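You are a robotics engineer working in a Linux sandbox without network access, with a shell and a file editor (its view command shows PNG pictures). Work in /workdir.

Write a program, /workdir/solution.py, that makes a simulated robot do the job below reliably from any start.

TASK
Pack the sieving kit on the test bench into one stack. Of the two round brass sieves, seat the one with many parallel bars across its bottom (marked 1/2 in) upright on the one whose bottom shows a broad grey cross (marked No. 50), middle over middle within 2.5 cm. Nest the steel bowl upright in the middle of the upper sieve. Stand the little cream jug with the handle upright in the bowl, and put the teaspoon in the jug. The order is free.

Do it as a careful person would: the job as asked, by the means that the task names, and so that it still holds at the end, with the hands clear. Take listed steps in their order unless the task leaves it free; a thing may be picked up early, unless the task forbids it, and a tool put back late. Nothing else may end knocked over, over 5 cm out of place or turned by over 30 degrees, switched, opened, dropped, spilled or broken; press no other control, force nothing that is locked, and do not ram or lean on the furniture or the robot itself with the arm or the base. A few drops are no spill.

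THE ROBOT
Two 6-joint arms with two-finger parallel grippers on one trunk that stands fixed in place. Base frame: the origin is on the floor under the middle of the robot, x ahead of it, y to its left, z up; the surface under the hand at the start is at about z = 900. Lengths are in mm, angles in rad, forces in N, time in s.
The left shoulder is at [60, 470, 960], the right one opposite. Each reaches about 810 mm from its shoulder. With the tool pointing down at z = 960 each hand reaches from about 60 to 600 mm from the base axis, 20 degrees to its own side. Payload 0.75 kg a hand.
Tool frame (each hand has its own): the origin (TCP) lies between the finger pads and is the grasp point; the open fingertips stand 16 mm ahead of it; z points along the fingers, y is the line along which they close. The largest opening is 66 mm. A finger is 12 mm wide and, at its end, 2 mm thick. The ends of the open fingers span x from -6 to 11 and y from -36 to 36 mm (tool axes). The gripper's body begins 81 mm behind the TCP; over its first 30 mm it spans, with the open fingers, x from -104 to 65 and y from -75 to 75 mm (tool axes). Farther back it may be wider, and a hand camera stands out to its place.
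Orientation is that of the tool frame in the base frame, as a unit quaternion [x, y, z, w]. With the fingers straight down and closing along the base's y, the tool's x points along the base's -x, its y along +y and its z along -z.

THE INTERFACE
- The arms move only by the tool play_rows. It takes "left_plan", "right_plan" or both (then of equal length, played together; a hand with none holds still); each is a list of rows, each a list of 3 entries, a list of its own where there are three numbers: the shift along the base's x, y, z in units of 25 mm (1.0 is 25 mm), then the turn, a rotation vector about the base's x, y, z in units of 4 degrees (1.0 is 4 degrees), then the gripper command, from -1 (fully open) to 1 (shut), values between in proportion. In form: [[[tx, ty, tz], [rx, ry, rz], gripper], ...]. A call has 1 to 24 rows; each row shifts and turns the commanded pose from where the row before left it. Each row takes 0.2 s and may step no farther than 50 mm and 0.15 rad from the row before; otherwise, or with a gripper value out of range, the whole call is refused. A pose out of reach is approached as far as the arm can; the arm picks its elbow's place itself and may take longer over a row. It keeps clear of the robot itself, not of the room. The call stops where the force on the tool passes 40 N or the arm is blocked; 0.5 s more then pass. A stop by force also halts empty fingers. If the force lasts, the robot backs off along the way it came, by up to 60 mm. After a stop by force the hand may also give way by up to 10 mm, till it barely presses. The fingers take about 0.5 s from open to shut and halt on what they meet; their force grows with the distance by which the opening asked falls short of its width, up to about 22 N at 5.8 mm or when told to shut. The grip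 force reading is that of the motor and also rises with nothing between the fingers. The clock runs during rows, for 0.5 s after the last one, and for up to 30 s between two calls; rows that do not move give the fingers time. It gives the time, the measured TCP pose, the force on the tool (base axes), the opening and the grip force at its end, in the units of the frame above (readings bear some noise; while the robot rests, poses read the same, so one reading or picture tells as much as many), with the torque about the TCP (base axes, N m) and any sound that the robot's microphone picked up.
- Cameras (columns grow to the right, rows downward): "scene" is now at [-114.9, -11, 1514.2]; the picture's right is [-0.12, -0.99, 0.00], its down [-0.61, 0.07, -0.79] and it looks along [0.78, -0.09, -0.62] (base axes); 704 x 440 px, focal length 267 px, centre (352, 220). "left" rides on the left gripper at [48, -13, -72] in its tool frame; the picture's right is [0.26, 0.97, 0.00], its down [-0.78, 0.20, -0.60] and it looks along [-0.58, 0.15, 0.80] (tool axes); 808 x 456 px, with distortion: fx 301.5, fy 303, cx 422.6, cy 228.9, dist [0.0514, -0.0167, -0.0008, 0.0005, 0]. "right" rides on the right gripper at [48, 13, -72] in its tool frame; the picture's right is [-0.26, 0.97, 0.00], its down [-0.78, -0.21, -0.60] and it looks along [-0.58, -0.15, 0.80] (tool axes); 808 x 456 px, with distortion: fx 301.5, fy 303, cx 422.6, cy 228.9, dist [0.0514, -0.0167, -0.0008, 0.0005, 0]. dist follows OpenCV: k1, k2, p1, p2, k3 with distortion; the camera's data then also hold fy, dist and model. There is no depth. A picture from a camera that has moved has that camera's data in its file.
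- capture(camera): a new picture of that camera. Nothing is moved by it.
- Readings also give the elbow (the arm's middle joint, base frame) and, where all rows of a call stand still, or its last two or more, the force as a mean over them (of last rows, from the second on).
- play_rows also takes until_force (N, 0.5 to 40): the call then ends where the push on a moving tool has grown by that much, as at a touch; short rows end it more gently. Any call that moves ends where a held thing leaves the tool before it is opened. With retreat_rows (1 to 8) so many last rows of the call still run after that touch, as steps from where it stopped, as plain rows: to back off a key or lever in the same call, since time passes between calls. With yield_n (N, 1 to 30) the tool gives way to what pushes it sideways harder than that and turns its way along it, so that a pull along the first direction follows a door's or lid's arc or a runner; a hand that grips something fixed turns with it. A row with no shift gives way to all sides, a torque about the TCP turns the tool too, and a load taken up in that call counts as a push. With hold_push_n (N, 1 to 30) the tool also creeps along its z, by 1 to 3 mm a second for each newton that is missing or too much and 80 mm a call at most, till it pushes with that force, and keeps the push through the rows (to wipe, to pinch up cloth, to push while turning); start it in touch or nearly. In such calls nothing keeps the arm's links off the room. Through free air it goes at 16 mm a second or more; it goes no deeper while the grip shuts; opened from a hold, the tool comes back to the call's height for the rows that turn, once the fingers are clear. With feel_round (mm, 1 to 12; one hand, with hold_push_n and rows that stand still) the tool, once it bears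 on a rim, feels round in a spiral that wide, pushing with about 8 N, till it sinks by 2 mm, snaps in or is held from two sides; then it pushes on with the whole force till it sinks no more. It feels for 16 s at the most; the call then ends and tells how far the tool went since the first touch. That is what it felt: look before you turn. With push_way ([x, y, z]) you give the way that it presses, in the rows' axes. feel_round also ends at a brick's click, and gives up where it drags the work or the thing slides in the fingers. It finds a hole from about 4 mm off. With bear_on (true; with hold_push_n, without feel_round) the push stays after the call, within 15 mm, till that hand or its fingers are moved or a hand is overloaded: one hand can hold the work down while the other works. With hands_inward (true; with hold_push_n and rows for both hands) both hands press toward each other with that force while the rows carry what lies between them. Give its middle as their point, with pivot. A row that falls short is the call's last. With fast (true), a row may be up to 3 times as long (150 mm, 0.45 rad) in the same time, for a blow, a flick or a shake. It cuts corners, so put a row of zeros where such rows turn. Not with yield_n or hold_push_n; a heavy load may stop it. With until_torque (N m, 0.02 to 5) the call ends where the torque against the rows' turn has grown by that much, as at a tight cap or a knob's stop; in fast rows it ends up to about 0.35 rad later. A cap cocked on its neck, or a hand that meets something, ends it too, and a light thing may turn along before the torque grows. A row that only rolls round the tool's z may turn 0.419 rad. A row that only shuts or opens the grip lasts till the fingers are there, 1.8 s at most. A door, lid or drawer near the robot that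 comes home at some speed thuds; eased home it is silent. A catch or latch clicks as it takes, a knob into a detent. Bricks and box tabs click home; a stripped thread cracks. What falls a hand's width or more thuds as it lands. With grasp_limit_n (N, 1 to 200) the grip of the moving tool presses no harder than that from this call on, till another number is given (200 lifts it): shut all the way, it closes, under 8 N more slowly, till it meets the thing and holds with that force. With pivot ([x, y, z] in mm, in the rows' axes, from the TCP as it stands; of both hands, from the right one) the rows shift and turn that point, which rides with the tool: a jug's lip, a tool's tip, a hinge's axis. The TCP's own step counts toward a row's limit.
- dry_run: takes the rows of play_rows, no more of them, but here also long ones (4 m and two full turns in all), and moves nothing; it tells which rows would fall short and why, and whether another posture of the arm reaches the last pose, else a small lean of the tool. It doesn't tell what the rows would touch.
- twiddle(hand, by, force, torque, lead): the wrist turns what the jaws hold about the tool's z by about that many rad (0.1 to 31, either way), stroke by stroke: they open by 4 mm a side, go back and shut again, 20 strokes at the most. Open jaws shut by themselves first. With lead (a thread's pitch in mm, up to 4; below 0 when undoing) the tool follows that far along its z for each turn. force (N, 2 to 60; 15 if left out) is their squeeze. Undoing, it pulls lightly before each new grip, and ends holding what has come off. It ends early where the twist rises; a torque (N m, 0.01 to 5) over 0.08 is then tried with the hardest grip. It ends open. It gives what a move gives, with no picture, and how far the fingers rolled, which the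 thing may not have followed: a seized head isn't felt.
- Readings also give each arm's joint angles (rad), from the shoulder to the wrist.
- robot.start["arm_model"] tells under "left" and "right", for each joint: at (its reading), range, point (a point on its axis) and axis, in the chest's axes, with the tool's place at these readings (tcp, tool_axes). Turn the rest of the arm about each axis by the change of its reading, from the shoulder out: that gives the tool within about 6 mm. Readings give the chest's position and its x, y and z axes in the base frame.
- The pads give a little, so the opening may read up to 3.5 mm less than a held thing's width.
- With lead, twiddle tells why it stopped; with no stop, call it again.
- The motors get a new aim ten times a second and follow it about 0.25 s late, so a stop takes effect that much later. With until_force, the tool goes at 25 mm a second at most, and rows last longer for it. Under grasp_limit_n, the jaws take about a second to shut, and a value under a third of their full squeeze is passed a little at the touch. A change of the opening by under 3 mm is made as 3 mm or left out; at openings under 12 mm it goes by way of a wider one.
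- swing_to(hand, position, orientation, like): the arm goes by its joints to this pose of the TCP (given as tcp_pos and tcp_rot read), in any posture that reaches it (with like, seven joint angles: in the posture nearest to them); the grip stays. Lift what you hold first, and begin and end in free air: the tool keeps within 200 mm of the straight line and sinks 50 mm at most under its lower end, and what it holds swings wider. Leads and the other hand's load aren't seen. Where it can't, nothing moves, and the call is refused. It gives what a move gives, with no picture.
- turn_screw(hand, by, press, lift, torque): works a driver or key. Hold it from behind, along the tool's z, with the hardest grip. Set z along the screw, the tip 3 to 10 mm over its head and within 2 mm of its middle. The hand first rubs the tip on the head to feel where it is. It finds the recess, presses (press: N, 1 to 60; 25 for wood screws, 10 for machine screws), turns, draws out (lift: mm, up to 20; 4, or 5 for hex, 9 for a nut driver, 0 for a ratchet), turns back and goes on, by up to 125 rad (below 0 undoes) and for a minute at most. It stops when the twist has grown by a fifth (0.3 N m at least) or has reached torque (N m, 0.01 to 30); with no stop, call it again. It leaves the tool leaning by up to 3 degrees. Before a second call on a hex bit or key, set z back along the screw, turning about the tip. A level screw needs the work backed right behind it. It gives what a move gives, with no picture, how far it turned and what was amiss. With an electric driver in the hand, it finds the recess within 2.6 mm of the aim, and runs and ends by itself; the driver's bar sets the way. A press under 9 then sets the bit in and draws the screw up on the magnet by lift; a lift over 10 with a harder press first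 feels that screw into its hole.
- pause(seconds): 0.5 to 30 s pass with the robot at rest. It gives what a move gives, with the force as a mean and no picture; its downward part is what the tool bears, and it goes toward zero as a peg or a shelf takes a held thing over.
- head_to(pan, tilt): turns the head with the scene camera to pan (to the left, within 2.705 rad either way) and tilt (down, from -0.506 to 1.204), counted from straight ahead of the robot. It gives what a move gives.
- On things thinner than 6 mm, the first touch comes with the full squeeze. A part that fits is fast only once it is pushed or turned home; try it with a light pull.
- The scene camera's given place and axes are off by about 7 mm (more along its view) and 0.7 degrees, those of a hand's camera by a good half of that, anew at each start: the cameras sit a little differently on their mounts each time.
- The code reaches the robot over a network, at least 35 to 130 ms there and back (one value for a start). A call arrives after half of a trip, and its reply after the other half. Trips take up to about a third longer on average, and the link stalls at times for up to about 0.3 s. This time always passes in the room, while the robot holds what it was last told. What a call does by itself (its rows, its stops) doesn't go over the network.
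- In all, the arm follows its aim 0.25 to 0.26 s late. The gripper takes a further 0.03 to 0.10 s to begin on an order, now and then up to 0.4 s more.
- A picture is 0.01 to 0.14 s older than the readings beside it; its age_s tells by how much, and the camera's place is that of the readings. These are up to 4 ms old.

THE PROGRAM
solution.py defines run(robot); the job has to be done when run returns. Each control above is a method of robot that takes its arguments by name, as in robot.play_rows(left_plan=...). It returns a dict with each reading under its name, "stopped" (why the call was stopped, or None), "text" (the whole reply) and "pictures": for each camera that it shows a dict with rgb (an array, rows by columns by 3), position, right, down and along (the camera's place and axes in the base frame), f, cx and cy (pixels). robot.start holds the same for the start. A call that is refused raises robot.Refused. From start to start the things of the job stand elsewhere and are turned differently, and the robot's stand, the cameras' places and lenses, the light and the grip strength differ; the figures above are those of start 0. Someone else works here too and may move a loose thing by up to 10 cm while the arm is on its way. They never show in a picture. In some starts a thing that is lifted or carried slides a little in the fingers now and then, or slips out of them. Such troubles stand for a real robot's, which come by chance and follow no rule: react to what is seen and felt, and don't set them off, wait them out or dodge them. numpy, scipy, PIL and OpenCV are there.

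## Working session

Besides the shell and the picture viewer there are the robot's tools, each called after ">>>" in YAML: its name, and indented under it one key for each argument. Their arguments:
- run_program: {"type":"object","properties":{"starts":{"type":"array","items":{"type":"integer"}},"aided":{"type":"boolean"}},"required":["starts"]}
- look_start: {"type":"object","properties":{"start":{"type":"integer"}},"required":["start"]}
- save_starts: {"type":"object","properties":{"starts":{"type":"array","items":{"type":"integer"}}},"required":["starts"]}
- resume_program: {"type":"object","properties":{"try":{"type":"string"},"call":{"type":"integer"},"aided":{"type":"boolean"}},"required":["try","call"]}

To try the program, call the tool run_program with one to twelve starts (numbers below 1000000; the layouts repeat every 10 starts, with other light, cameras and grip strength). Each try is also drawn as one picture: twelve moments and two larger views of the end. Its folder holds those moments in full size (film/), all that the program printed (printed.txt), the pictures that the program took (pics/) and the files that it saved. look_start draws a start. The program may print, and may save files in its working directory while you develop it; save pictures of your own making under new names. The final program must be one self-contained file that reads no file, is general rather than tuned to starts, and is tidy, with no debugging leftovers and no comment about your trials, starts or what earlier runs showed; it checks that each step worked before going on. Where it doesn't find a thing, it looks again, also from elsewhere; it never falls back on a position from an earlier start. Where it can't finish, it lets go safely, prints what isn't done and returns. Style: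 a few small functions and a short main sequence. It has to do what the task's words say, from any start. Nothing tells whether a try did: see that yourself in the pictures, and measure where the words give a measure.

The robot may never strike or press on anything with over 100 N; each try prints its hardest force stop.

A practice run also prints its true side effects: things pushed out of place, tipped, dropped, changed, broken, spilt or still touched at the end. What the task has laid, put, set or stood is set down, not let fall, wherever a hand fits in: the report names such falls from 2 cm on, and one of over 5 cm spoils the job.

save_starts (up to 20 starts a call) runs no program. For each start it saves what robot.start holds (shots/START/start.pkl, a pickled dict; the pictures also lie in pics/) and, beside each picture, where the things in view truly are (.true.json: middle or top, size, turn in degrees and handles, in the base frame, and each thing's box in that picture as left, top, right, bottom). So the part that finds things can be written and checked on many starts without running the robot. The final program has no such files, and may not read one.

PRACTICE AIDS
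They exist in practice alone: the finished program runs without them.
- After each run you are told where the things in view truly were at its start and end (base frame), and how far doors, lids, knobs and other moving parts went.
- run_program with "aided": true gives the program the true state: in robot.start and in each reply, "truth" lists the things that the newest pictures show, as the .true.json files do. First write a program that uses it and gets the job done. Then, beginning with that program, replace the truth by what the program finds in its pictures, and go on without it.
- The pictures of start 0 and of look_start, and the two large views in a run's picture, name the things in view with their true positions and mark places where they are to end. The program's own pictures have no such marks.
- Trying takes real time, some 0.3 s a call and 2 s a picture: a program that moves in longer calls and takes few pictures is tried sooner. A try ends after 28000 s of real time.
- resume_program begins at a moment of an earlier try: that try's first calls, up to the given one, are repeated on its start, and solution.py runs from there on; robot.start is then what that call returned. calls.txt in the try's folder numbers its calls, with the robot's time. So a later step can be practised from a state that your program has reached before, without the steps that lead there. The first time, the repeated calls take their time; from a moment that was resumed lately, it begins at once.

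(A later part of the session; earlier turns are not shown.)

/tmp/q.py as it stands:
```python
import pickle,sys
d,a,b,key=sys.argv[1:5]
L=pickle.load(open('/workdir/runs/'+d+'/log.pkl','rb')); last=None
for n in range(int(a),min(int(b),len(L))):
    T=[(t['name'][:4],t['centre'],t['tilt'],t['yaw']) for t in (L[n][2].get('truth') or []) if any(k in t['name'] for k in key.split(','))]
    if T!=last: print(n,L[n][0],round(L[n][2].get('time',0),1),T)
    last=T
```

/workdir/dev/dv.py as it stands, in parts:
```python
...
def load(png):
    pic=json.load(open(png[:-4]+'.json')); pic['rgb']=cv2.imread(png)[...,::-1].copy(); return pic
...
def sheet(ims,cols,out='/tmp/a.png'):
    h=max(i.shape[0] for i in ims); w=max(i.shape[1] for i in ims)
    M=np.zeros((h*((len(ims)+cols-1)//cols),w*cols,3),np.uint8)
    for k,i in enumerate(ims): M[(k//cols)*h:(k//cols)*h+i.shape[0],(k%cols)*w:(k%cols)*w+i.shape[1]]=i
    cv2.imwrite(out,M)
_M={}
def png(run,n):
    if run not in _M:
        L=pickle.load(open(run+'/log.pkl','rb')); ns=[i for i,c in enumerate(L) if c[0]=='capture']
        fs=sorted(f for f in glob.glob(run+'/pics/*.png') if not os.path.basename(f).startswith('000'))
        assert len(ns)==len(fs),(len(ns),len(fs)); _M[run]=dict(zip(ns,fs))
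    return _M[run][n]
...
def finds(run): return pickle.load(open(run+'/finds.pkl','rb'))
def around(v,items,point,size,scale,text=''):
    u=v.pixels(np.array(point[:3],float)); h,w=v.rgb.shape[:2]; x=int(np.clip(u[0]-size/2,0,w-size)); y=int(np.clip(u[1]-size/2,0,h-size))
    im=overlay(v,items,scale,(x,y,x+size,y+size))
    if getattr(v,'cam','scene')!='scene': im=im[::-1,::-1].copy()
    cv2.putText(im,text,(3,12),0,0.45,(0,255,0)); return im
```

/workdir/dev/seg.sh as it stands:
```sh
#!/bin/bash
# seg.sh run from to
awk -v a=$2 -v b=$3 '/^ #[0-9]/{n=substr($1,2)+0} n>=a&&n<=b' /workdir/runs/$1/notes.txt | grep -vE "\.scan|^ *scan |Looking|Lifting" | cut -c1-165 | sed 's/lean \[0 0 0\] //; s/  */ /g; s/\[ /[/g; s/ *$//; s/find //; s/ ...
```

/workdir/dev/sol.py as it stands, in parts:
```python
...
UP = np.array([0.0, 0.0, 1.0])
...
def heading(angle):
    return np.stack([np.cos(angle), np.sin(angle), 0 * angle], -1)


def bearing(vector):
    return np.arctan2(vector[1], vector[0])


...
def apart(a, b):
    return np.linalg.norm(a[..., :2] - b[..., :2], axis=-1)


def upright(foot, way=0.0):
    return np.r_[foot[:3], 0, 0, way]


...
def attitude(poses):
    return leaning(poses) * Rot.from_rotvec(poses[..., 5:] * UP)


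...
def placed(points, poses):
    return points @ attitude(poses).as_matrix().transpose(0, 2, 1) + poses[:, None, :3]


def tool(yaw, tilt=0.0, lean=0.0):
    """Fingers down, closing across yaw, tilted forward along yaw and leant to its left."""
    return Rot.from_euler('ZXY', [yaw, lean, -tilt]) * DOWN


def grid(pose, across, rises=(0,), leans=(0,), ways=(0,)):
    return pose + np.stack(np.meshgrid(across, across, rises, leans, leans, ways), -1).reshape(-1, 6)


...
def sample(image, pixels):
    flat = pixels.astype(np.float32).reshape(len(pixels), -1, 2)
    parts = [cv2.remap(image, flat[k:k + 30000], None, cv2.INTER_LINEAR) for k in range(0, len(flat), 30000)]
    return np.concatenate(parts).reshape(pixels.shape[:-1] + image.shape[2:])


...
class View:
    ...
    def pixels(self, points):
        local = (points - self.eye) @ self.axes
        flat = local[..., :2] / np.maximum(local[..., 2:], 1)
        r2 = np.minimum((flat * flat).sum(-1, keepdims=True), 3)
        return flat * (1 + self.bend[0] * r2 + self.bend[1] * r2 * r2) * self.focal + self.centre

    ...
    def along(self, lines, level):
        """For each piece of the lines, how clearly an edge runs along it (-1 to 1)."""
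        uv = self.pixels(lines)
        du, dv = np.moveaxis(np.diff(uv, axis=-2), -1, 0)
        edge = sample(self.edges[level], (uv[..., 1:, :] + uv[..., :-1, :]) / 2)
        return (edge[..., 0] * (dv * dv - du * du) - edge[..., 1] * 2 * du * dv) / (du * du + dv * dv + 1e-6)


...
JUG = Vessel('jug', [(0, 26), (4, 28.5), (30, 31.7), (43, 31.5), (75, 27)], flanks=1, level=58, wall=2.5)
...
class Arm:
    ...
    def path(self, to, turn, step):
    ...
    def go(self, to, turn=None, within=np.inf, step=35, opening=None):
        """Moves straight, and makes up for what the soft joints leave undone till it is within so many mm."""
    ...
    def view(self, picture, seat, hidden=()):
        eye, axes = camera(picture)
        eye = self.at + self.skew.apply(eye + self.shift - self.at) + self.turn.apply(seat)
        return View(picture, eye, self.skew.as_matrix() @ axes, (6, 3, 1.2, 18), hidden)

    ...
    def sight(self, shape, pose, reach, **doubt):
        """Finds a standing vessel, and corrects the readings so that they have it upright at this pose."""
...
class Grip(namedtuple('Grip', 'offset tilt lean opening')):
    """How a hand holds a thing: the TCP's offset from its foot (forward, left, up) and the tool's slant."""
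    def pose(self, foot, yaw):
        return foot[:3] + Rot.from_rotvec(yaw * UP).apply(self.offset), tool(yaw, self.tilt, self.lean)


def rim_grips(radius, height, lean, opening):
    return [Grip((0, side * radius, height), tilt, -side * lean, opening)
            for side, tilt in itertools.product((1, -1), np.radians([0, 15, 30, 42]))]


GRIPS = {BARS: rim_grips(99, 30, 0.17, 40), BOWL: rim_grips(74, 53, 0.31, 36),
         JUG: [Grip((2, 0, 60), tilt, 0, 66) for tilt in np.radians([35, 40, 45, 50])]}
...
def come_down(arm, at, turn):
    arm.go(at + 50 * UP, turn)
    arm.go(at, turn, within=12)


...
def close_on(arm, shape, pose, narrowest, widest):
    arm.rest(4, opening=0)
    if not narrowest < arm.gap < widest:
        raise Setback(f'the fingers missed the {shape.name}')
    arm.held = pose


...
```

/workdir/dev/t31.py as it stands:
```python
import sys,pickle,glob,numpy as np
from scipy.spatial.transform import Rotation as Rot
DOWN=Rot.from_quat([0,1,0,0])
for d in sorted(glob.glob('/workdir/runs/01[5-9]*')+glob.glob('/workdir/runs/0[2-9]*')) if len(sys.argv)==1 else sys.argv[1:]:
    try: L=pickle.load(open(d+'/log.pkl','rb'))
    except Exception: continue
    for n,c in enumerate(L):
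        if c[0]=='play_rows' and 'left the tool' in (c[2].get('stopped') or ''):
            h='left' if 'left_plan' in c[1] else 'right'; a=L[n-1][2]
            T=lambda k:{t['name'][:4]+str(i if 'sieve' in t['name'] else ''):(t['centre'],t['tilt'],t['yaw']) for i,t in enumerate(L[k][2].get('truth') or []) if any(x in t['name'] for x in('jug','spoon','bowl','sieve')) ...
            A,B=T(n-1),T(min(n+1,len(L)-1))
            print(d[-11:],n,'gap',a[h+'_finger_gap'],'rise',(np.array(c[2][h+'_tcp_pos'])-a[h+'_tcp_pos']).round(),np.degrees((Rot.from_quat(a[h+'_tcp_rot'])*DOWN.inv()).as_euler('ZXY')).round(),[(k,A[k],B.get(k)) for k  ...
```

```bash
cd /workdir; cp dev/sol.py dev/sol_v6.py; cat > solution.py <<'E'
import sys; sys.path.insert(0,'/workdir/dev')
import spy, sol, numpy as np
from sol import *
sol.GRIPS[JUG]=rim_grips(25.5,64,-0.05,26)
def plan(arm,shape,where,goal,carry):
    g=Grip((0,-25.5,64),0.26,0.0,26); return g,np.radians(-10),np.radians(40)
sol.plan=plan
def approach(arm, shape, pose, yaw, tilt):
    come_down(arm, pose[:3] - 85 * heading(yaw) + 160 * UP, tool(yaw, tilt))
    arm.sight(shape, pose, 60, stray=25, rise=6, lean=0.04, least=0.35)
def take_vessel(arm, shape, pose, grip, yaw):
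    approach(arm, shape, pose, yaw, grip.tilt)
    at, turn = grip.pose(pose, yaw)
    arm.go(at - turn.apply(85 * UP), turn, within=10)
    arm.sight(shape, pose, 28, stray=10, rise=4, lean=0.015)
    for distance, within in ((45, 4), (22, np.inf), (0, 6)):
        arm.go(at - turn.apply(distance * UP), turn, within, step=12, opening=grip.opening)
    close_on(arm, shape, pose, 1, 12)
sol.take_vessel=take_vessel
def run(robot): spy.run(robot)
E
```

```text
(no output)
```

>>> resume_program:
  try: "025_start58"
  call: 121
  aided: true

```text
start 58: the program ran to its end; ended at 540 s after 259 calls; force stops 0; side effects: creamer jug tipped; creamer jug was dropped, not set down; creamer jug was let fall 5 cm into its place; picture: runs/026_start58/film.png
truly, at the start (base frame, mm): test sieve middle [422.0, 214.0, 926.0], turned -94.0 degrees; test sieve middle [395.0, -25.0, 926.0], turned -95.0 degrees; weighing bowl middle [389.0, -426.0, 930.0], turned -84.0 degrees; creamer jug middle [412.0, -250.0, 937.0], turned 0.0 degrees; teaspoon middle [410.0, -165.0, 907.0], turned 0.0 degrees; pan of damp stone middle [410.0, 440.0, 952.0], turned -87.0 degrees; pan of damp stone middle [410.0, 440.0, 917.0], turned -90.0 degrees; tin of asphalt binder middle [410.0, 610.0, 927.0], turned 0.0 degrees; sample cup middle [560.0, 440.0, 955.0], turned 0.0 degrees; sample oven power switch middle [506.0, 665.0, 957.0], turned to -12.0 degrees (shut -12.0, open 12.0); asphalt core middle [410.0, 720.0, 931.0], turned 0.0 degrees; sample oven door middle [495.0, 773.0, 1137.0], turned to 0.0 degrees (shut 0.0, open 110.0); gauge plunger middle [655.0, -100.0, 1093.0], slid to -0.0 (shut 0.0, open 75.0); bench balance tare key middle [549.0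, -455.0, 938.0], slid to -0.0 (shut 0.0, open 3.0)
truly, at the end (base frame, mm): test sieve middle [389.0, -29.0, 978.0], turned -111.0 degrees; test sieve middle [395.0, -25.0, 926.0], turned -95.0 degrees; weighing bowl middle [386.0, -24.0, 986.0], turned -34.0 degrees; creamer jug middle [428.0, -349.0, 931.0], turned 17.0 degrees; teaspoon middle [438.0, -392.0, 909.0], turned 116.0 degrees; pan of damp stone middle [410.0, 440.0, 952.0], turned -87.0 degrees; pan of damp stone middle [410.0, 440.0, 917.0], turned -90.0 degrees; tin of asphalt binder middle [410.0, 610.0, 927.0], turned 0.0 degrees; bench balance tare key middle [549.0, -455.0, 938.0], slid to -0.0 (shut 0.0, open 3.0); asphalt core middle [410.0, 720.0, 931.0], turned 0.0 degrees; sample cup middle [560.0, 440.0, 955.0], turned 0.0 degrees; sample oven power switch middle [506.0, 665.0, 957.0], turned to -12.0 degrees (shut -12.0, open 12.0); sample oven door middle [495.0, 773.0, 1137.0], turned to 0.0 degrees (shut 0.0, open 110.0)
truly, parts that move: sample oven power switch turns from -12 (shut) to 12 (open) degrees: -12 at the start, -12 to -12 on the way, -12 at the end; sample oven door turns from 0 (shut) to 110 (open) degrees: 0 at the start, 0 to 0 on the way, 0 at the end; gauge plunger slides from 0 (shut) to 75 (open) mm: -0 at the start, -0 to -0 on the way, -0 at the end; bench balance tare key slides from 0 (shut) to 3 (open) mm: -0 at the start, -0 to -0 on the way, -0 at the end; hot plate dial turns from 0 (shut) to 140 (open) degrees: 0 at the start, 0 to 0 on the way, 0 at the end; bags drawer slides from 0 (shut) to 368 (open) mm: 0 at the start, 0 to 0 on the way, 0 at the end
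['#18 ng left the tool; the commanded pose is now the measured one', '#34 the jug is not to be seen', '#47 the jug is not to be seen', '#60 the jug is not to be seen', '#73 the jug is not to be seen', '#86 the jug is not to be seen', '#99 the jug is not to be seen', '#112 the jug is not to be seen', '#125 the jug is not to be seen', '#138 the jug is not to be seen', '#151 the jug is not to be seen', '#164 the jug is not to be seen', '#177 the jug is not to be seen', '#190 the jug is not to be seen', '#203 the jug is not to be seen', '#216 the jug is not to be seen', '#229 the jug is not to be seen', '#242 the jug is not to be seen', '#255 the jug is not to be seen']
```

```bash
cd /workdir; python3 dev/t31.py runs/026_start58 | sed 's/\.0//g; s/  */ /g'; dev/seg.sh 026_start58 9 19 | cut -c1-130;  python3 /tmp/q.py 026_start58 10 22 spoon,jug | cut -c1-150; python3 - <<'E'
import pickle
for d,n in(('026_start58',18),('025_start58',135),('016_start1',126)):
    L=pickle.load(open('/workdir/runs/'+d+'/log.pkl','rb')); print(d,L[n][2]['time']-L[n-1][2]['time'],len(L[n][1]['right_plan']),L[n][2]['stopped'][:20],[t for t in L[n][2]['truth'] if 'jug' in t['name']][0].keys())
E
```

```text
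026_start58 18 gap 3.6 rise [ 2. 2. 99.] [-10. -4. -16.] [('crea', ([405, -239, 942], 8, 19), ([428, -349, 931], 88, 17)), ('teas', ([386, -232, 968], 69, -89), ([438, -392, 909], 13, 116))]
 #9 r d [5 2 -52] at [313 -239 1067] F [-1 0 6] gap 65.9
 [r10] jug q0.67 [402 -258 904] d[7 0 4] lean [-3 0 0] ERR [3 -8 4] true [398 -250 900] tilt 0 yaw 0.0
 shift [-7. -7. -3.] skew [2.6 0. 0. ]
 #11 r d [63 -33 -18] at [373 -274 1043] F [-11 -8 -5] gap 65.9
 [r12] jug q0.77 [389 -262 900] d[-6 -4 0] lean [-1 0 0] ERR [-9 -12 0] true [398 -250 900] tilt 0 yaw 0.0
 shift [-1. -5. -3.] skew [3.5 0. -0. ]
 #13 r d [7 -2 -32] at [382 -275 1015] F [-1 1 6] gap 25.9
 #14 r d [-2 -1 -4] at [381 -276 1011] F [2 0 5] gap 25.9
 #15 r d [5 -1 -23] at [385 -277 988] F [0 1 7] gap 25.9
 #16 r d [7 -1 -20] at [392 -277 968] F [0 1 7] gap 25.9
 #17 r d [0 0 0] at [393 -278 967] F [0 1 9] gap 3.6
 #18 r d [0 0 150] at [395 -276 1066] F [1 0 0] gap 0.0 the held thing left the tool; the commanded pose is now the
!! SETBACK (stopped in row 9 (right hand): the held thing left the tool; the commanded pose is now the measured one,)
== survey []
 #19 l d [22 259 32] at [249 468 1161] F [-8 -1 -11] gap 65.9
== let_go [right]
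10 capture 0 [('crea', [412.0, -250.0, 937.0], 0, 0.0), ('teas', [415.0, -236.0, 967.0], 65, -129.0)]
17 play_rows 190.8 [('crea', [405.0, -239.0, 942.0], 8, 19.0), ('teas', [386.0, -232.0, 968.0], 69, -89.0)]
18 play_rows 193.7 [('crea', [428.0, -349.0, 931.0], 88, 17.0), ('teas', [438.0, -392.0, 909.0], 13, 116.0)]
026_start58 2.8999999999999773 11 stopped in row 9 (ri dict_keys(['name', 'centre', 'size', 'yaw', 'tilt', 'foot_top_z'])
025_start58 2.8000000000000114 10 stopped in row 9 (ri dict_keys(['name', 'centre', 'size', 'yaw', 'tilt', 'foot_top_z'])
016_start1 2.4000000000000057 10 stopped in row 6 (ri dict_keys(['name', 'centre', 'size', 'yaw', 'tilt', 'foot_top_z'])
```

```bash
cd /workdir; cat > solution.py <<'E'
import sys; sys.path.insert(0,'/workdir/dev')
import spy, sol, numpy as np
from sol import *
sol.GRIPS[JUG]=[Grip((0, 0, 24), tilt, 0, 66) for tilt in np.radians([40])]
st=sol.stack
def stack(*a):
    try: st(*a)
    except Setback: pass
    raise KeyError
sol.stack=stack
def run(robot): spy.run(robot)
E
```

```text
(no output)
```

>>> resume_program:
  try: "025_start58"
  call: 121
  aided: true

```text
start 58: the program ran to its end; ended at 271 s after 85 calls; force stops 0; side effects: creamer jug is still touched; picture: runs/027_start58/film.png
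truly, at the start (base frame, mm): test sieve middle [422.0, 214.0, 926.0], turned -94.0 degrees; test sieve middle [395.0, -25.0, 926.0], turned -95.0 degrees; weighing bowl middle [389.0, -426.0, 930.0], turned -84.0 degrees; creamer jug middle [412.0, -250.0, 937.0], turned 0.0 degrees; teaspoon middle [410.0, -165.0, 907.0], turned 0.0 degrees; pan of damp stone middle [410.0, 440.0, 952.0], turned -87.0 degrees; pan of damp stone middle [410.0, 440.0, 917.0], turned -90.0 degrees; tin of asphalt binder middle [410.0, 610.0, 927.0], turned 0.0 degrees; sample cup middle [560.0, 440.0, 955.0], turned 0.0 degrees; sample oven power switch middle [506.0, 665.0, 957.0], turned to -12.0 degrees (shut -12.0, open 12.0); asphalt core middle [410.0, 720.0, 931.0], turned 0.0 degrees; sample oven door middle [495.0, 773.0, 1137.0], turned to 0.0 degrees (shut 0.0, open 110.0); gauge plunger middle [655.0, -100.0, 1093.0], slid to -0.0 (shut 0.0, open 75.0); bench balance tare key middle [549.0, -455.0, 938.0], slid to -0.0 (shut 0.0, open 3.0)
truly, at the end (base frame, mm): test sieve middle [390.0, -29.0, 978.0], turned -111.0 degrees; test sieve middle [395.0, -25.0, 926.0], turned -95.0 degrees; weighing bowl middle [382.0, -28.0, 986.0], turned -32.0 degrees; creamer jug middle [409.0, -255.0, 945.0], turned 3.0 degrees; teaspoon middle [408.0, -246.0, 970.0], turned -124.0 degrees; bench balance tare key middle [549.0, -455.0, 938.0], slid to -0.0 (shut 0.0, open 3.0); bags drawer middle [490.0, -200.0, 696.0], slid to 0.0 (shut 0.0, open 368.0); bench balance middle [660.0, -390.0, 929.0], turned -90.0 degrees; pan of damp stone middle [410.0, 440.0, 952.0], turned -87.0 degrees; core height gauge middle [680.0, -100.0, 1040.0], turned -90.0 degrees; gauge plunger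 middle [655.0, -100.0, 1093.0], slid to -0.0 (shut 0.0, open 75.0); pan of damp stone middle [410.0, 440.0, 917.0], turned -90.0 degrees; hot plate dial middle [584.0, 185.0, 939.0], turned to 0.0 degrees (shut 0.0, open 140.0); sample cup middle [560.0, 440.0, 955.0], turned 0.0 degrees
truly, parts that move: sample oven power switch turns from -12 (shut) to 12 (open) degrees: -12 at the start, -12 to -12 on the way, -12 at the end; sample oven door turns from 0 (shut) to 110 (open) degrees: 0 at the start, 0 to 0 on the way, 0 at the end; gauge plunger slides from 0 (shut) to 75 (open) mm: -0 at the start, -0 to -0 on the way, -0 at the end; bench balance tare key slides from 0 (shut) to 3 (open) mm: -0 at the start, -0 to -0 on the way, -0 at the end; hot plate dial turns from 0 (shut) to 140 (open) degrees: 0 at the start, 0 to 0 on the way, 0 at the end; bags drawer slides from 0 (shut) to 368 (open) mm: 0 at the start, 0 to 0 on the way, 0 at the end
KeyError
['#30 the jug does not sit in the middle', '#46 the jug does not sit in the middle', '#62 the jug does not sit in the middle', '#78 the jug does not sit in the middle', '#83 the bowl would not take the thing']
```

```bash
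cd /workdir; dev/seg.sh 027_start58 9 31 | cut -c1-140;  python3 /tmp/q.py 027_start58 10 31 spoon,jug | cut -c1-150
```

```text
 #9 r d [4 0 -57] at [320 -268 1006] F [-1 0 8] gap 65.9
 [r11] jug q0.66 [403 -262 903] d[9 -4 3] lean [-6 -1 0] ERR [4 -12 3] true [398 -250 900] tilt 0 yaw 0.0
 shift [-6. -7. -2.] skew [5.9 1.3 0. ]
 #12 r d [46 11 -38] at [363 -261 963] F [-8 -8 1] gap 65.9
 [r13] jug q0.58 [396 -260 900] d[2 -2 0] ERR [-3 -10 0] true [398 -250 900] tilt 0 yaw 0.0
 shift [-8. -5. -2.] skew [5.9 1.3 -0. ]
 #14 r d [11 3 -3] at [374 -258 960] F [-10 -7 1] gap 65.9
 #15 r d [14 3 -17] at [388 -256 942] F [-9 -7 2] gap 65.9
 #16 r d [14 3 -16] at [401 -253 926] F [-10 -7 2] gap 65.9
 #17 r d [0 0 0] at [402 -253 926] F [-10 -7 1] gap 59.8
 #18 r d [0 0 150] at [406 -249 1058] F [3 0 -10] gap 59.8
 #19 r d [-3 -4 18] at [402 -252 1077] F [3 3 -8] gap 59.8
 #20 r d [-21 223 0] at [381 -33 1088] F [-10 -15 -9] gap 59.8
 [s21, l22] bowl q0.66 [376 -30 956] d[-1 0 0] ERR [-10 -6 0] true [386 -24 956] tilt 0 yaw -34.0
 [s21, l22] jug q0.41 [375 -31 1068] d[2 6 6] lean [1 2 39] ERR [-6 -6 0] true [381 -24 1068] tilt 2 yaw 39.0
 #23 r d [-4 -2 -49] at [378 -34 1037] F [4 6 4] gap 59.8
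 #24 r d [0 -2 -29] at [376 -35 1013] F [2 3 5] gap 59.0
 [s25, l26] bowl q0.47 [377 -30 956] d[0 0 0] ERR [-9 -6 0] true [386 -24 956] tilt 0 yaw -34.0
 [s25, l26] jug q0.35 [369 -32 994] d[-2 1 0] lean [1 -1 40] ERR [-7 -5 0] true [375 -27 994] tilt 2 yaw 43.0
 #27 r d [4 -1 -20] at [380 -37 997] F [1 2 6] gap 59.0
 #28 r PUSH 3.4s [0 0 0] at [381 -36 996] F [1 2 11] gap 59.0
 [s29, l30] bowl q0.48 [377 -29 956] d[1 0 0] ERR [-9 -5 0] true [386 -24 956] tilt 0 yaw -34.0
 [s29, l30] jug q0.31 [373 -33 977] d[-1 0 1] lean [-1 -1 40] ERR [-8 -5 1] true [381 -28 976] tilt 2 yaw 42.0
!! SETBACK (the jug does not sit in the middle,)
 #31 r d [0 0 73] at [381 -36 1034] F [1 2 -10] gap 59.0
10 capture 0 [('crea', [412.0, -250.0, 937.0], 0, 0.0), ('teas', [415.0, -236.0, 967.0], 65, -129.0)]
17 play_rows 190.0 [('crea', [413.0, -248.0, 938.0], 0, 0.0), ('teas', [414.0, -239.0, 962.0], 58, -130.0)]
18 play_rows 192.8 [('crea', [419.0, -243.0, 1072.0], 1, 0.0), ('teas', [420.0, -234.0, 1096.0], 57, -130.0)]
19 play_rows 193.8 [('crea', [415.0, -246.0, 1091.0], 1, 1.0), ('teas', [415.0, -237.0, 1116.0], 59, -129.0)]
20 play_rows 197.3 [('crea', [391.0, -17.0, 1106.0], 2, 39.0), ('teas', [387.0, -10.0, 1131.0], 59, -94.0)]
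22 capture 0 [('crea', [391.0, -16.0, 1106.0], 2, 39.0), ('teas', [387.0, -9.0, 1131.0], 59, -94.0)]
23 play_rows 200.6 [('crea', [387.0, -17.0, 1054.0], 0, 40.0), ('teas', [382.0, -10.0, 1079.0], 58, -91.0)]
24 play_rows 201.6 [('crea', [385.0, -18.0, 1031.0], 2, 43.0), ('teas', [380.0, -10.0, 1056.0], 57, -89.0)]
27 play_rows 204.4 [('crea', [390.0, -20.0, 1014.0], 2, 42.0), ('teas', [385.0, -12.0, 1039.0], 56, -91.0)]
28 play_rows 207.8 [('crea', [391.0, -19.0, 1014.0], 2, 42.0), ('teas', [386.0, -11.0, 1039.0], 57, -90.0)]
```

```bash
cd /workdir; sed -i 's/Grip((0, 0, 24), tilt, 0, 66) for tilt in np.radians(\[40\])/Grip((-2, 0, 30), tilt, 0, 66) for tilt in np.radians([20])/' solution.py; cat >> solution.py <<'E'
def approach(arm, shape, pose, yaw, tilt):
    come_down(arm, pose[:3] - 50 * heading(yaw) + 135 * UP, tool(yaw, tilt))
    arm.sight(shape, pose, 60, stray=25, rise=10, lean=0.06, least=0.35)
def take_vessel(arm, shape, pose, grip, yaw):
    approach(arm, shape, pose, yaw, grip.tilt)
    at, turn = grip.pose(pose, yaw)
    arm.go(at - turn.apply(80 * UP), turn, within=10)
    arm.sight(shape, pose, 28, stray=10, rise=4, lean=0.015)
    for distance, within in ((68, 3), (40, np.inf), (20, np.inf), (0, 6)):
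        arm.go(at - turn.apply(distance * UP), turn, within, step=12, opening=grip.opening)
    close_on(arm, shape, pose, 52, 65)
sol.take_vessel=take_vessel
E
```

```text
(no output)
```

>>> resume_program:
  try: "020_start42"
  call: 171
  aided: true

```text
start 42: the program ran to its end; ended at 282 s after 36 calls; force stops 0; side effects: none; picture: runs/028_start42/film.png
truly, at the start (base frame, mm): test sieve middle [480.0, 210.0, 926.0], turned 0.0 degrees; test sieve middle [442.0, -18.0, 926.0], turned -85.0 degrees; weighing bowl middle [438.0, -396.0, 930.0], turned 172.0 degrees; creamer jug middle [394.0, -242.0, 937.0], turned 98.0 degrees; teaspoon middle [460.0, -165.0, 907.0], turned 0.0 degrees; pan of damp stone middle [460.0, 440.0, 952.0], turned -87.0 degrees; pan of damp stone middle [460.0, 440.0, 917.0], turned -90.0 degrees; tin of asphalt binder middle [460.0, 610.0, 927.0], turned 0.0 degrees; asphalt core middle [460.0, 720.0, 931.0], turned 0.0 degrees; sample cup middle [610.0, 440.0, 955.0], turned 0.0 degrees; sample oven power switch middle [556.0, 665.0, 957.0], turned to -12.0 degrees (shut -12.0, open 12.0); sample oven door middle [545.0, 773.0, 1137.0], turned to 0.0 degrees (shut 0.0, open 110.0); bench balance tare key middle [599.0, -455.0, 938.0], slid to -0.0 (shut 0.0, open 3.0)
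truly, at the end (base frame, mm): test sieve middle [441.0, -19.0, 978.0], turned -51.0 degrees; test sieve middle [442.0, -18.0, 926.0], turned -85.0 degrees; weighing bowl middle [446.0, -18.0, 986.0], turned -145.0 degrees; creamer jug middle [447.0, -14.0, 997.0], turned 70.0 degrees; teaspoon middle [456.0, -18.0, 1022.0], turned -154.0 degrees; gauge plunger middle [705.0, -100.0, 1093.0], slid to -0.0 (shut 0.0, open 75.0); hot plate dial middle [634.0, 185.0, 939.0], turned to 0.0 degrees (shut 0.0, open 140.0); core height gauge middle [730.0, -100.0, 1040.0], turned -90.0 degrees; pan of damp stone middle [460.0, 440.0, 952.0], turned -87.0 degrees; pan of damp stone middle [460.0, 440.0, 917.0], turned -90.0 degrees; bags drawer middle [540.0, -200.0, 696.0], slid to 0.0 (shut 0.0, open 368.0); hot plate middle [760.0, 230.0, 942.0], turned -90.0 degrees; sample cup middle [610.0, 440.0, 955.0], turned 0.0 degrees
truly, parts that move: sample oven power switch turns from -12 (shut) to 12 (open) degrees: -12 at the start, -12 to -12 on the way, -12 at the end; sample oven door turns from 0 (shut) to 110 (open) degrees: 0 at the start, 0 to 0 on the way, 0 at the end; bench balance tare key slides from 0 (shut) to 3 (open) mm: -0 at the start, -0 to -0 on the way, -0 at the end; hot plate dial turns from 0 (shut) to 140 (open) degrees: 0 at the start, 0 to 0 on the way, 0 at the end; gauge plunger slides from 0 (shut) to 75 (open) mm: -0 at the start, -0 to -0 on the way, -0 at the end; bags drawer slides from 0 (shut) to 368 (open) mm: 0 at the start, 0 to 0 on the way, 0 at the end
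KeyError
```

```bash
cd /workdir; dev/seg.sh 028_start42 7 36 | cut -c1-130;  python3 /tmp/q.py 028_start42 10 36 spoon,jug | cut -c1-150|sed 's/\.0//g'; ls runs/028_start42/film runs/028_start42/*.jpg | tr '\n' ' ' | sed 's/runs.028_start42.//g'
```

```text
 #8 r d [135 164 -77] at [386 -306 1085] F [-13 -3 -8] gap 65.5
 #9 r d [4 1 -50] at [392 -305 1040] F [1 -1 7] gap 65.5
 [r10] jug q0.76 [388 -269 901] d[-11 -13 1] lean [-4 4 0] ERR [-8 -14 1] true [396 -255 900] tilt 0 yaw 98.0
 shift [1. 5. -3.] skew [3.7 -4.4 0. ]
 #11 r d [1 15 -32] at [389 -289 1004] F [-12 -5 -5] gap 65.5
 [r12] jug q0.75 [398 -258 899] d[-1 -2 -1] ERR [2 -2 0] true [396 -255 900] tilt 0 yaw 98.0
 shift [2. 6. -3.] skew [3.8 -4.1 -0. ]
 #13 r d [3 2 -7] at [396 -286 1000] F [0 -1 5] gap 65.5
 #14 r d [-3 -1 -4] at [394 -287 997] F [2 -1 5] gap 65.5
 #15 r d [0 9 -27] at [394 -279 971] F [2 0 8] gap 65.5
 #16 r d [2 8 -20] at [396 -271 952] F [1 0 6] gap 65.5
 #17 r d [1 7 -19] at [396 -263 932] F [4 1 7] gap 65.5
 #18 r d [0 0 0] at [396 -262 931] F [-4 -2 2] gap 62.3
 #19 r d [0 0 150] at [398 -261 1060] F [1 0 -10] gap 62.3
 #20 r d [-2 -1 21] at [396 -262 1082] F [0 1 -11] gap 62.3
 #21 r d [45 234 0] at [436 -50 1095] F [-5 -6 -2] gap 62.3
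 [s22, l23] bowl q0.63 [446 -17 956] d[-1 0 0] ERR [0 1 1] true [446 -18 956] tilt 0 yaw -144.0
 [s22, l23] jug q0.26 [443 -39 1064] d[2 5 0] lean [-1 -1 67] ERR [4 1 4] true [439 -40 1060] tilt 3 yaw 73.0
 #24 r d [1 17 -45] at [440 -31 1025] F [26 27 8] gap 62.3
 #25 r d [-2 -2 -6] at [435 -31 1020] F [21 26 6] gap 62.3
 [s26, l27] bowl q0.48 [446 -16 956] d[-1 0 0] ERR [0 2 1] true [446 -18 956] tilt 0 yaw -144.0
 [s26, l27] jug q0.26 [437 -21 988] d[-4 -1 -1] lean [2 2 65] ERR [1 3 0] true [436 -24 988] tilt 1 yaw 69.0
 #28 r d [5 0 -15] at [441 -35 1005] F [22 25 4] gap 62.3
 #29 r PUSH 3.3s [0 0 0] at [440 -35 992] F [16 18 10] gap 62.3
 [s30, l31] bowl q0.43 [446 -16 956] d[1 0 0] ERR [0 2 1] true [446 -18 956] tilt 0 yaw -145.0
 [s30, l31] jug q0.21 [443 -26 964] d[-1 -2 3] lean [0 -3 65] ERR [3 1 2] true [440 -28 962] tilt 3 yaw 69.0
== let_go [right]
 #32 r d [0 0 0] at [439 -36 990] F [12 15 5] gap 65.9
 #33 r d [0 0 30] at [438 -37 1020] F [-10 -12 -8] gap 65.9
 #34 r d [1 1 45] at [439 -35 1076] F [-20 -22 -14] gap 65.9
Traceback (most recent call last):
 File "/workdir/dev/spy.py", line 78, in run
 File "/workdir/dev/sol.py", line 786, in run
 File "/workdir/dev/spy.py", line 58, in g
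 File "solution.py", line 9, in stack
KeyError

10 capture 0 [('crea', [394, -242, 937], 0, 98), ('teas', [411, -240, 967], 66, -137)]
17 play_rows 258 [('crea', [395, -242, 937], 0, 98), ('teas', [412, -240, 967], 66, -137)]
18 play_rows 259.5 [('crea', [395, -241, 937], 0, 98), ('teas', [412, -240, 967], 66, -136)]
19 play_rows 262.3 [('crea', [395, -239, 1066], 3, 99), ('teas', [413, -237, 1095], 63, -138)]
20 play_rows 263.2 [('crea', [394, -240, 1089], 1, 99), ('teas', [410, -238, 1118], 66, -136)]
21 play_rows 266.8 [('crea', [442, -27, 1102], 3, 73), ('teas', [457, -31, 1132], 66, -156)]
22 capture 0 [('crea', [443, -27, 1101], 3, 73), ('teas', [457, -31, 1131], 66, -155)]
23 capture 0 [('crea', [443, -27, 1098], 3, 73), ('teas', [457, -31, 1128], 66, -155)]
24 play_rows 269.9 [('crea', [445, -10, 1030], 3, 70), ('teas', [461, -14, 1059], 63, -159)]
25 play_rows 270.6 [('crea', [441, -10, 1026], 1, 69), ('teas', [456, -17, 1055], 65, -163)]
26 capture 0 [('crea', [441, -11, 1026], 1, 69), ('teas', [456, -17, 1055], 65, -164)]
27 capture 0 [('crea', [441, -11, 1025], 1, 69), ('teas', [456, -17, 1054], 65, -163)]
28 play_rows 273.4 [('crea', [446, -14, 1010], 2, 69), ('teas', [461, -20, 1040], 66, -160)]
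29 play_rows 276.7 [('crea', [445, -15, 999], 3, 69), ('teas', [459, -20, 1028], 67, -161)]
32 play_rows 279.5 [('crea', [447, -15, 997], 0, 69), ('teas', [456, -19, 1022], 58, -155)]
33 play_rows 280.6 [('crea', [447, -14, 997], 0, 70), ('teas', [456, -18, 1022], 58, -154)]
v002s.jpg v004s.jpg v006s.jpg v007l.jpg v010r.jpg v012r.jpg v022s.jpg v023l.jpg v026s.jpg v027l.jpg v030s.jpg v031l.jpg  film: 00_237s.png 01_237s.png 02_238s.png 03_238s.png 04_242s.png 05_246s.png 06_260s.png 07_267s.png 08_271s.png 09_271s.png 10_277s.png 11_282s.png 
```

```bash
cd /workdir; python3 - <<'E'
import sys; sys.path.insert(0,'dev'); import dv,cv2,numpy as np,glob
ims=[]
for r,a,b in(('027_start58',29,30),('028_start42',30,31)):
    fs=sorted(f for f in glob.glob('runs/'+r+'/pics/*.png')); import pickle
    L=pickle.load(open('runs/'+r+'/log.pkl','rb')); ns=[i for i,c in enumerate(L) if c[0]=='capture']; M=dict(zip(ns,fs[-len(ns):]))
    s=cv2.imread(M[a])[130:270,290:490]; h=cv2.imread(M[b])[::-1,::-1][90:440,130:630]
    ims+= [cv2.resize(s,None,fx=3,fy=3,interpolation=cv2.INTER_CUBIC),cv2.resize(h,None,fx=1.2,fy=1.2)]
dv.sheet([np.clip(i*1.5,0,255).astype(np.uint8) for i in ims],2)
E
```

```text
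(no output)
```

View /tmp/a.png

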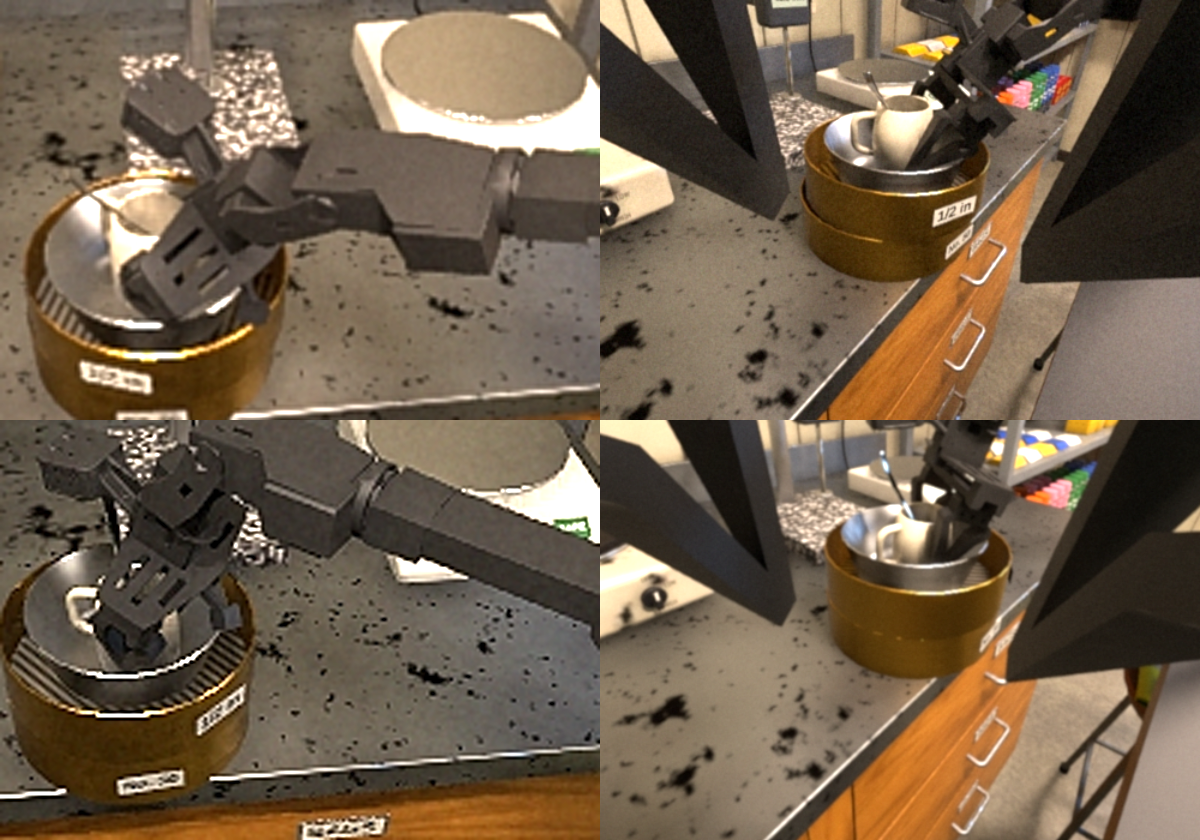

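```bash
cd /workdir; python3 - <<'E'
s=open('dev/dv.py').read()
s=s.replace("        assert len(ns)==len(fs),(len(ns),len(fs)); _M[run]=dict(zip(ns,fs))","        _M[run]=dict(zip(ns,fs[-len(ns):]))")
open('dev/dv.py','w').write(s)
E
cat > dev/t32.py <<'E'
import sys,glob,pickle,numpy as np,cv2
sys.path.insert(0,'/workdir/dev'); import dv,sol
from sol import *
C=[]
for d in sorted(glob.glob('runs/01[6-9]*')+glob.glob('runs/0[2-9]*')):
    try: F=dv.finds(d); L=pickle.load(open(d+'/log.pkl','rb'))
    except Exception: continue
    for f in F:
        if f['kind']=='find' and f['shape']=='jug' and f['k']['reach']==60 and f['q']>0.45 and f['truth'] and f['truth'][1]['tilt']<10:
            v=f['views'][0]
            if np.linalg.norm(v['eye']-f['pose'][:3])>260: continue
            T=[t for n in range(v['n']+1) for t in (L[n][2].get('truth') or []) if 'spoon' in t['name']]
            if T: C.append((d,f,T[-1]['centre'][2]>950))
def mouth(v,pose,n=1):
    g=grid(upright(JUG.height*UP),np.arange(-24,24.1,1/n))[:,:3]; k=int(len(g)**.5)
    return sample(v.rgb,v.pixels(placed(g,pose[None])[0]).reshape(k,k,2)),apart(g,UP).reshape(k,k)
if __name__=='__main__':
    ims=[]
    for lab in(False,True):
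        S=[c for c in C if c[2]==lab]; print(lab,len(S))
        for d,f,_ in S[::max(1,len(S)//18)][:18]:
            v=dv.view(d,f['views'][0]); im=dv.around(v,[],f['pose'][:3]+60*UP,260,0.5,d[5:8]+d[14:]); ims.append(im)
    dv.sheet(ims,9)
E
python3 dev/t32.py
```

```text
False 23
True 21
```

View /tmp/a.png

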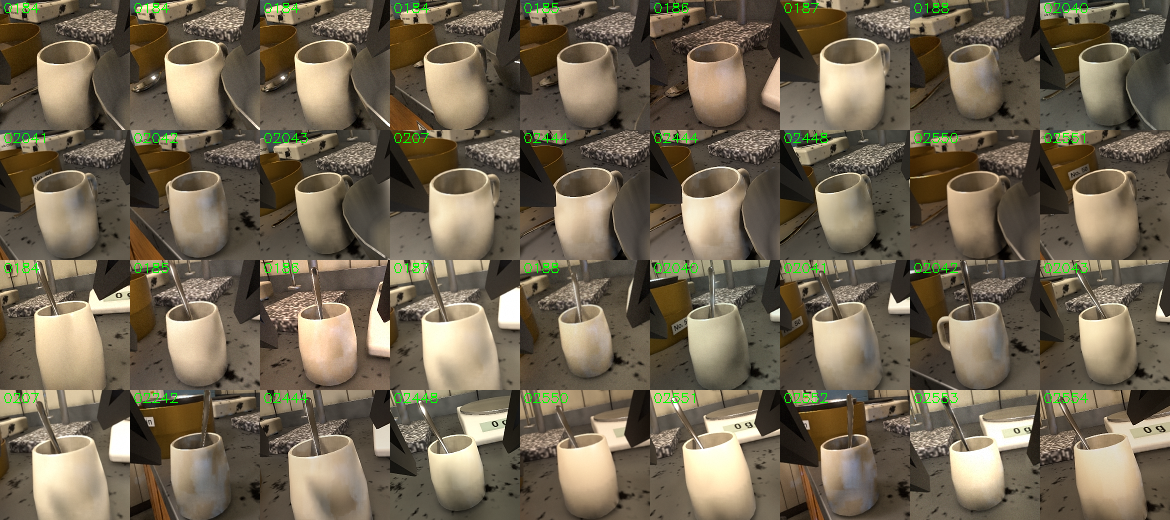

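```bash
cd /workdir; cat > dev/t33.py <<'E'
import sys; sys.path.insert(0,'/workdir/dev')
from t32 import *
def inside(view,jug):
    way=bearing(jug[:3]-view.eye)
    chords=np.array([np.linspace((-14,side,75),(14,side+slant,75),9) for side in range(-16,17) for slant in range(-12,13,3)])
    return view.along(chords@attitude(upright(jug,way)).as_matrix().T+jug[:3],2).mean(1).max()
def inside2(view,jug):
    turn=attitude(np.r_[jug[:5],bearing(jug[:3]-view.eye)]).as_matrix()
    chords=np.array([np.linspace((-14,side,75),(14,side+slant,75),9) for side in range(-18,19) for slant in range(-12,13,3) if abs(side+slant)<19])
    return view.along(chords@turn.T+jug[:3],2).mean(1).max()
for fn in(inside,inside2):
  for lab in(False,True):
    print(lab,sorted(round(float(fn(dv.view(d,f['views'][0]),f['pose'])),2) for d,f,l in C if l==lab))
E
python3 dev/t33.py
```

```text
False [0.29, 0.29, 0.29, 0.3, 0.3, 0.32, 0.32, 0.33, 0.36, 0.36, 0.37, 0.4, 0.41, 0.42, 0.46, 0.46, 0.46, 0.48, 0.49, 0.5, 0.51, 0.57, 0.64]
True [0.62, 0.65, 0.67, 0.69, 0.72, 0.75, 0.76, 0.77, 0.77, 0.79, 0.8, 0.8, 0.81, 0.81, 0.84, 0.86, 0.87, 0.87, 0.87, 0.87, 0.88]
False [0.27, 0.29, 0.29, 0.3, 0.3, 0.3, 0.34, 0.34, 0.36, 0.36, 0.37, 0.38, 0.38, 0.39, 0.4, 0.46, 0.46, 0.47, 0.49, 0.49, 0.49, 0.52, 0.56]
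True [0.62, 0.69, 0.72, 0.72, 0.76, 0.76, 0.76, 0.78, 0.79, 0.79, 0.8, 0.8, 0.81, 0.82, 0.82, 0.84, 0.86, 0.88, 0.88, 0.88, 0.88]
```

```bash
cd /workdir; cat > dev/t33.py <<'E'
import sys; sys.path.insert(0,'/workdir/dev')
from t32 import *
def inside(view,jug,k,R):
    mouth=grid(upright(JUG.height*UP),np.arange(-R,R+1))[:,:3]
    shade=np.log(sample(view.rgb,view.pixels(placed(mouth,upright(jug,bearing(jug[:3]-view.eye))[None]))).mean(-1)+8.).reshape(2*R+1,-1)
    ridge=np.abs(shade[2*k:]+shade[:-2*k]-2*shade[k:-k])*(apart(mouth,UP).reshape(2*R+1,-1)[k:-k]<R-k+1)
    return ridge.max(0)[k+2:-k-2].mean()
V=[(dv.view(d,f['views'][0]),f['pose'],l) for d,f,l in C]
for k,R in((2,20),(3,20),(3,22),(4,22)):
  for lab in(False,True):
    print(k,R,lab,sorted(round(float(inside(v,p,k,R)),2) for v,p,l in V if l==lab))
E
python3 dev/t33.py
```

```text
2 20 False [0.11, 0.13, 0.14, 0.14, 0.14, 0.14, 0.14, 0.15, 0.15, 0.16, 0.16, 0.16, 0.18, 0.2, 0.2, 0.21, 0.21, 0.31, 0.48, 0.49, 0.78, 1.05, 1.07]
2 20 True [0.73, 0.83, 0.84, 0.88, 0.91, 0.94, 0.99, 1.01, 1.06, 1.15, 1.15, 1.17, 1.2, 1.22, 1.25, 1.29, 1.32, 1.4, 1.53, 1.55, 2.14]
3 20 False [0.15, 0.17, 0.18, 0.18, 0.2, 0.2, 0.2, 0.2, 0.2, 0.2, 0.21, 0.22, 0.22, 0.22, 0.23, 0.25, 0.25, 0.32, 0.6, 0.65, 1.16, 1.18, 1.27]
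3 20 True [0.62, 0.73, 0.94, 0.97, 0.98, 0.98, 1.06, 1.07, 1.08, 1.1, 1.19, 1.21, 1.27, 1.28, 1.3, 1.31, 1.34, 1.36, 1.47, 1.71, 2.07]
3 22 False [0.17, 0.18, 0.21, 0.22, 0.24, 0.25, 0.27, 0.27, 0.33, 0.33, 0.35, 0.37, 0.38, 0.41, 0.46, 0.51, 0.56, 0.56, 0.86, 0.88, 1.21, 1.71, 1.74]
3 22 True [0.88, 0.88, 0.97, 0.97, 0.97, 0.99, 1.1, 1.11, 1.14, 1.21, 1.21, 1.22, 1.27, 1.29, 1.29, 1.33, 1.34, 1.39, 1.46, 1.64, 2.08]
4 22 False [0.22, 0.23, 0.26, 0.26, 0.27, 0.27, 0.3, 0.32, 0.33, 0.34, 0.35, 0.36, 0.36, 0.4, 0.5, 0.51, 0.56, 0.61, 0.93, 0.94, 1.4, 1.78, 1.78]
4 22 True [0.77, 0.93, 0.97, 0.99, 1.02, 1.05, 1.06, 1.07, 1.08, 1.18, 1.18, 1.26, 1.26, 1.26, 1.28, 1.3, 1.3, 1.34, 1.57, 1.74, 1.99]
```

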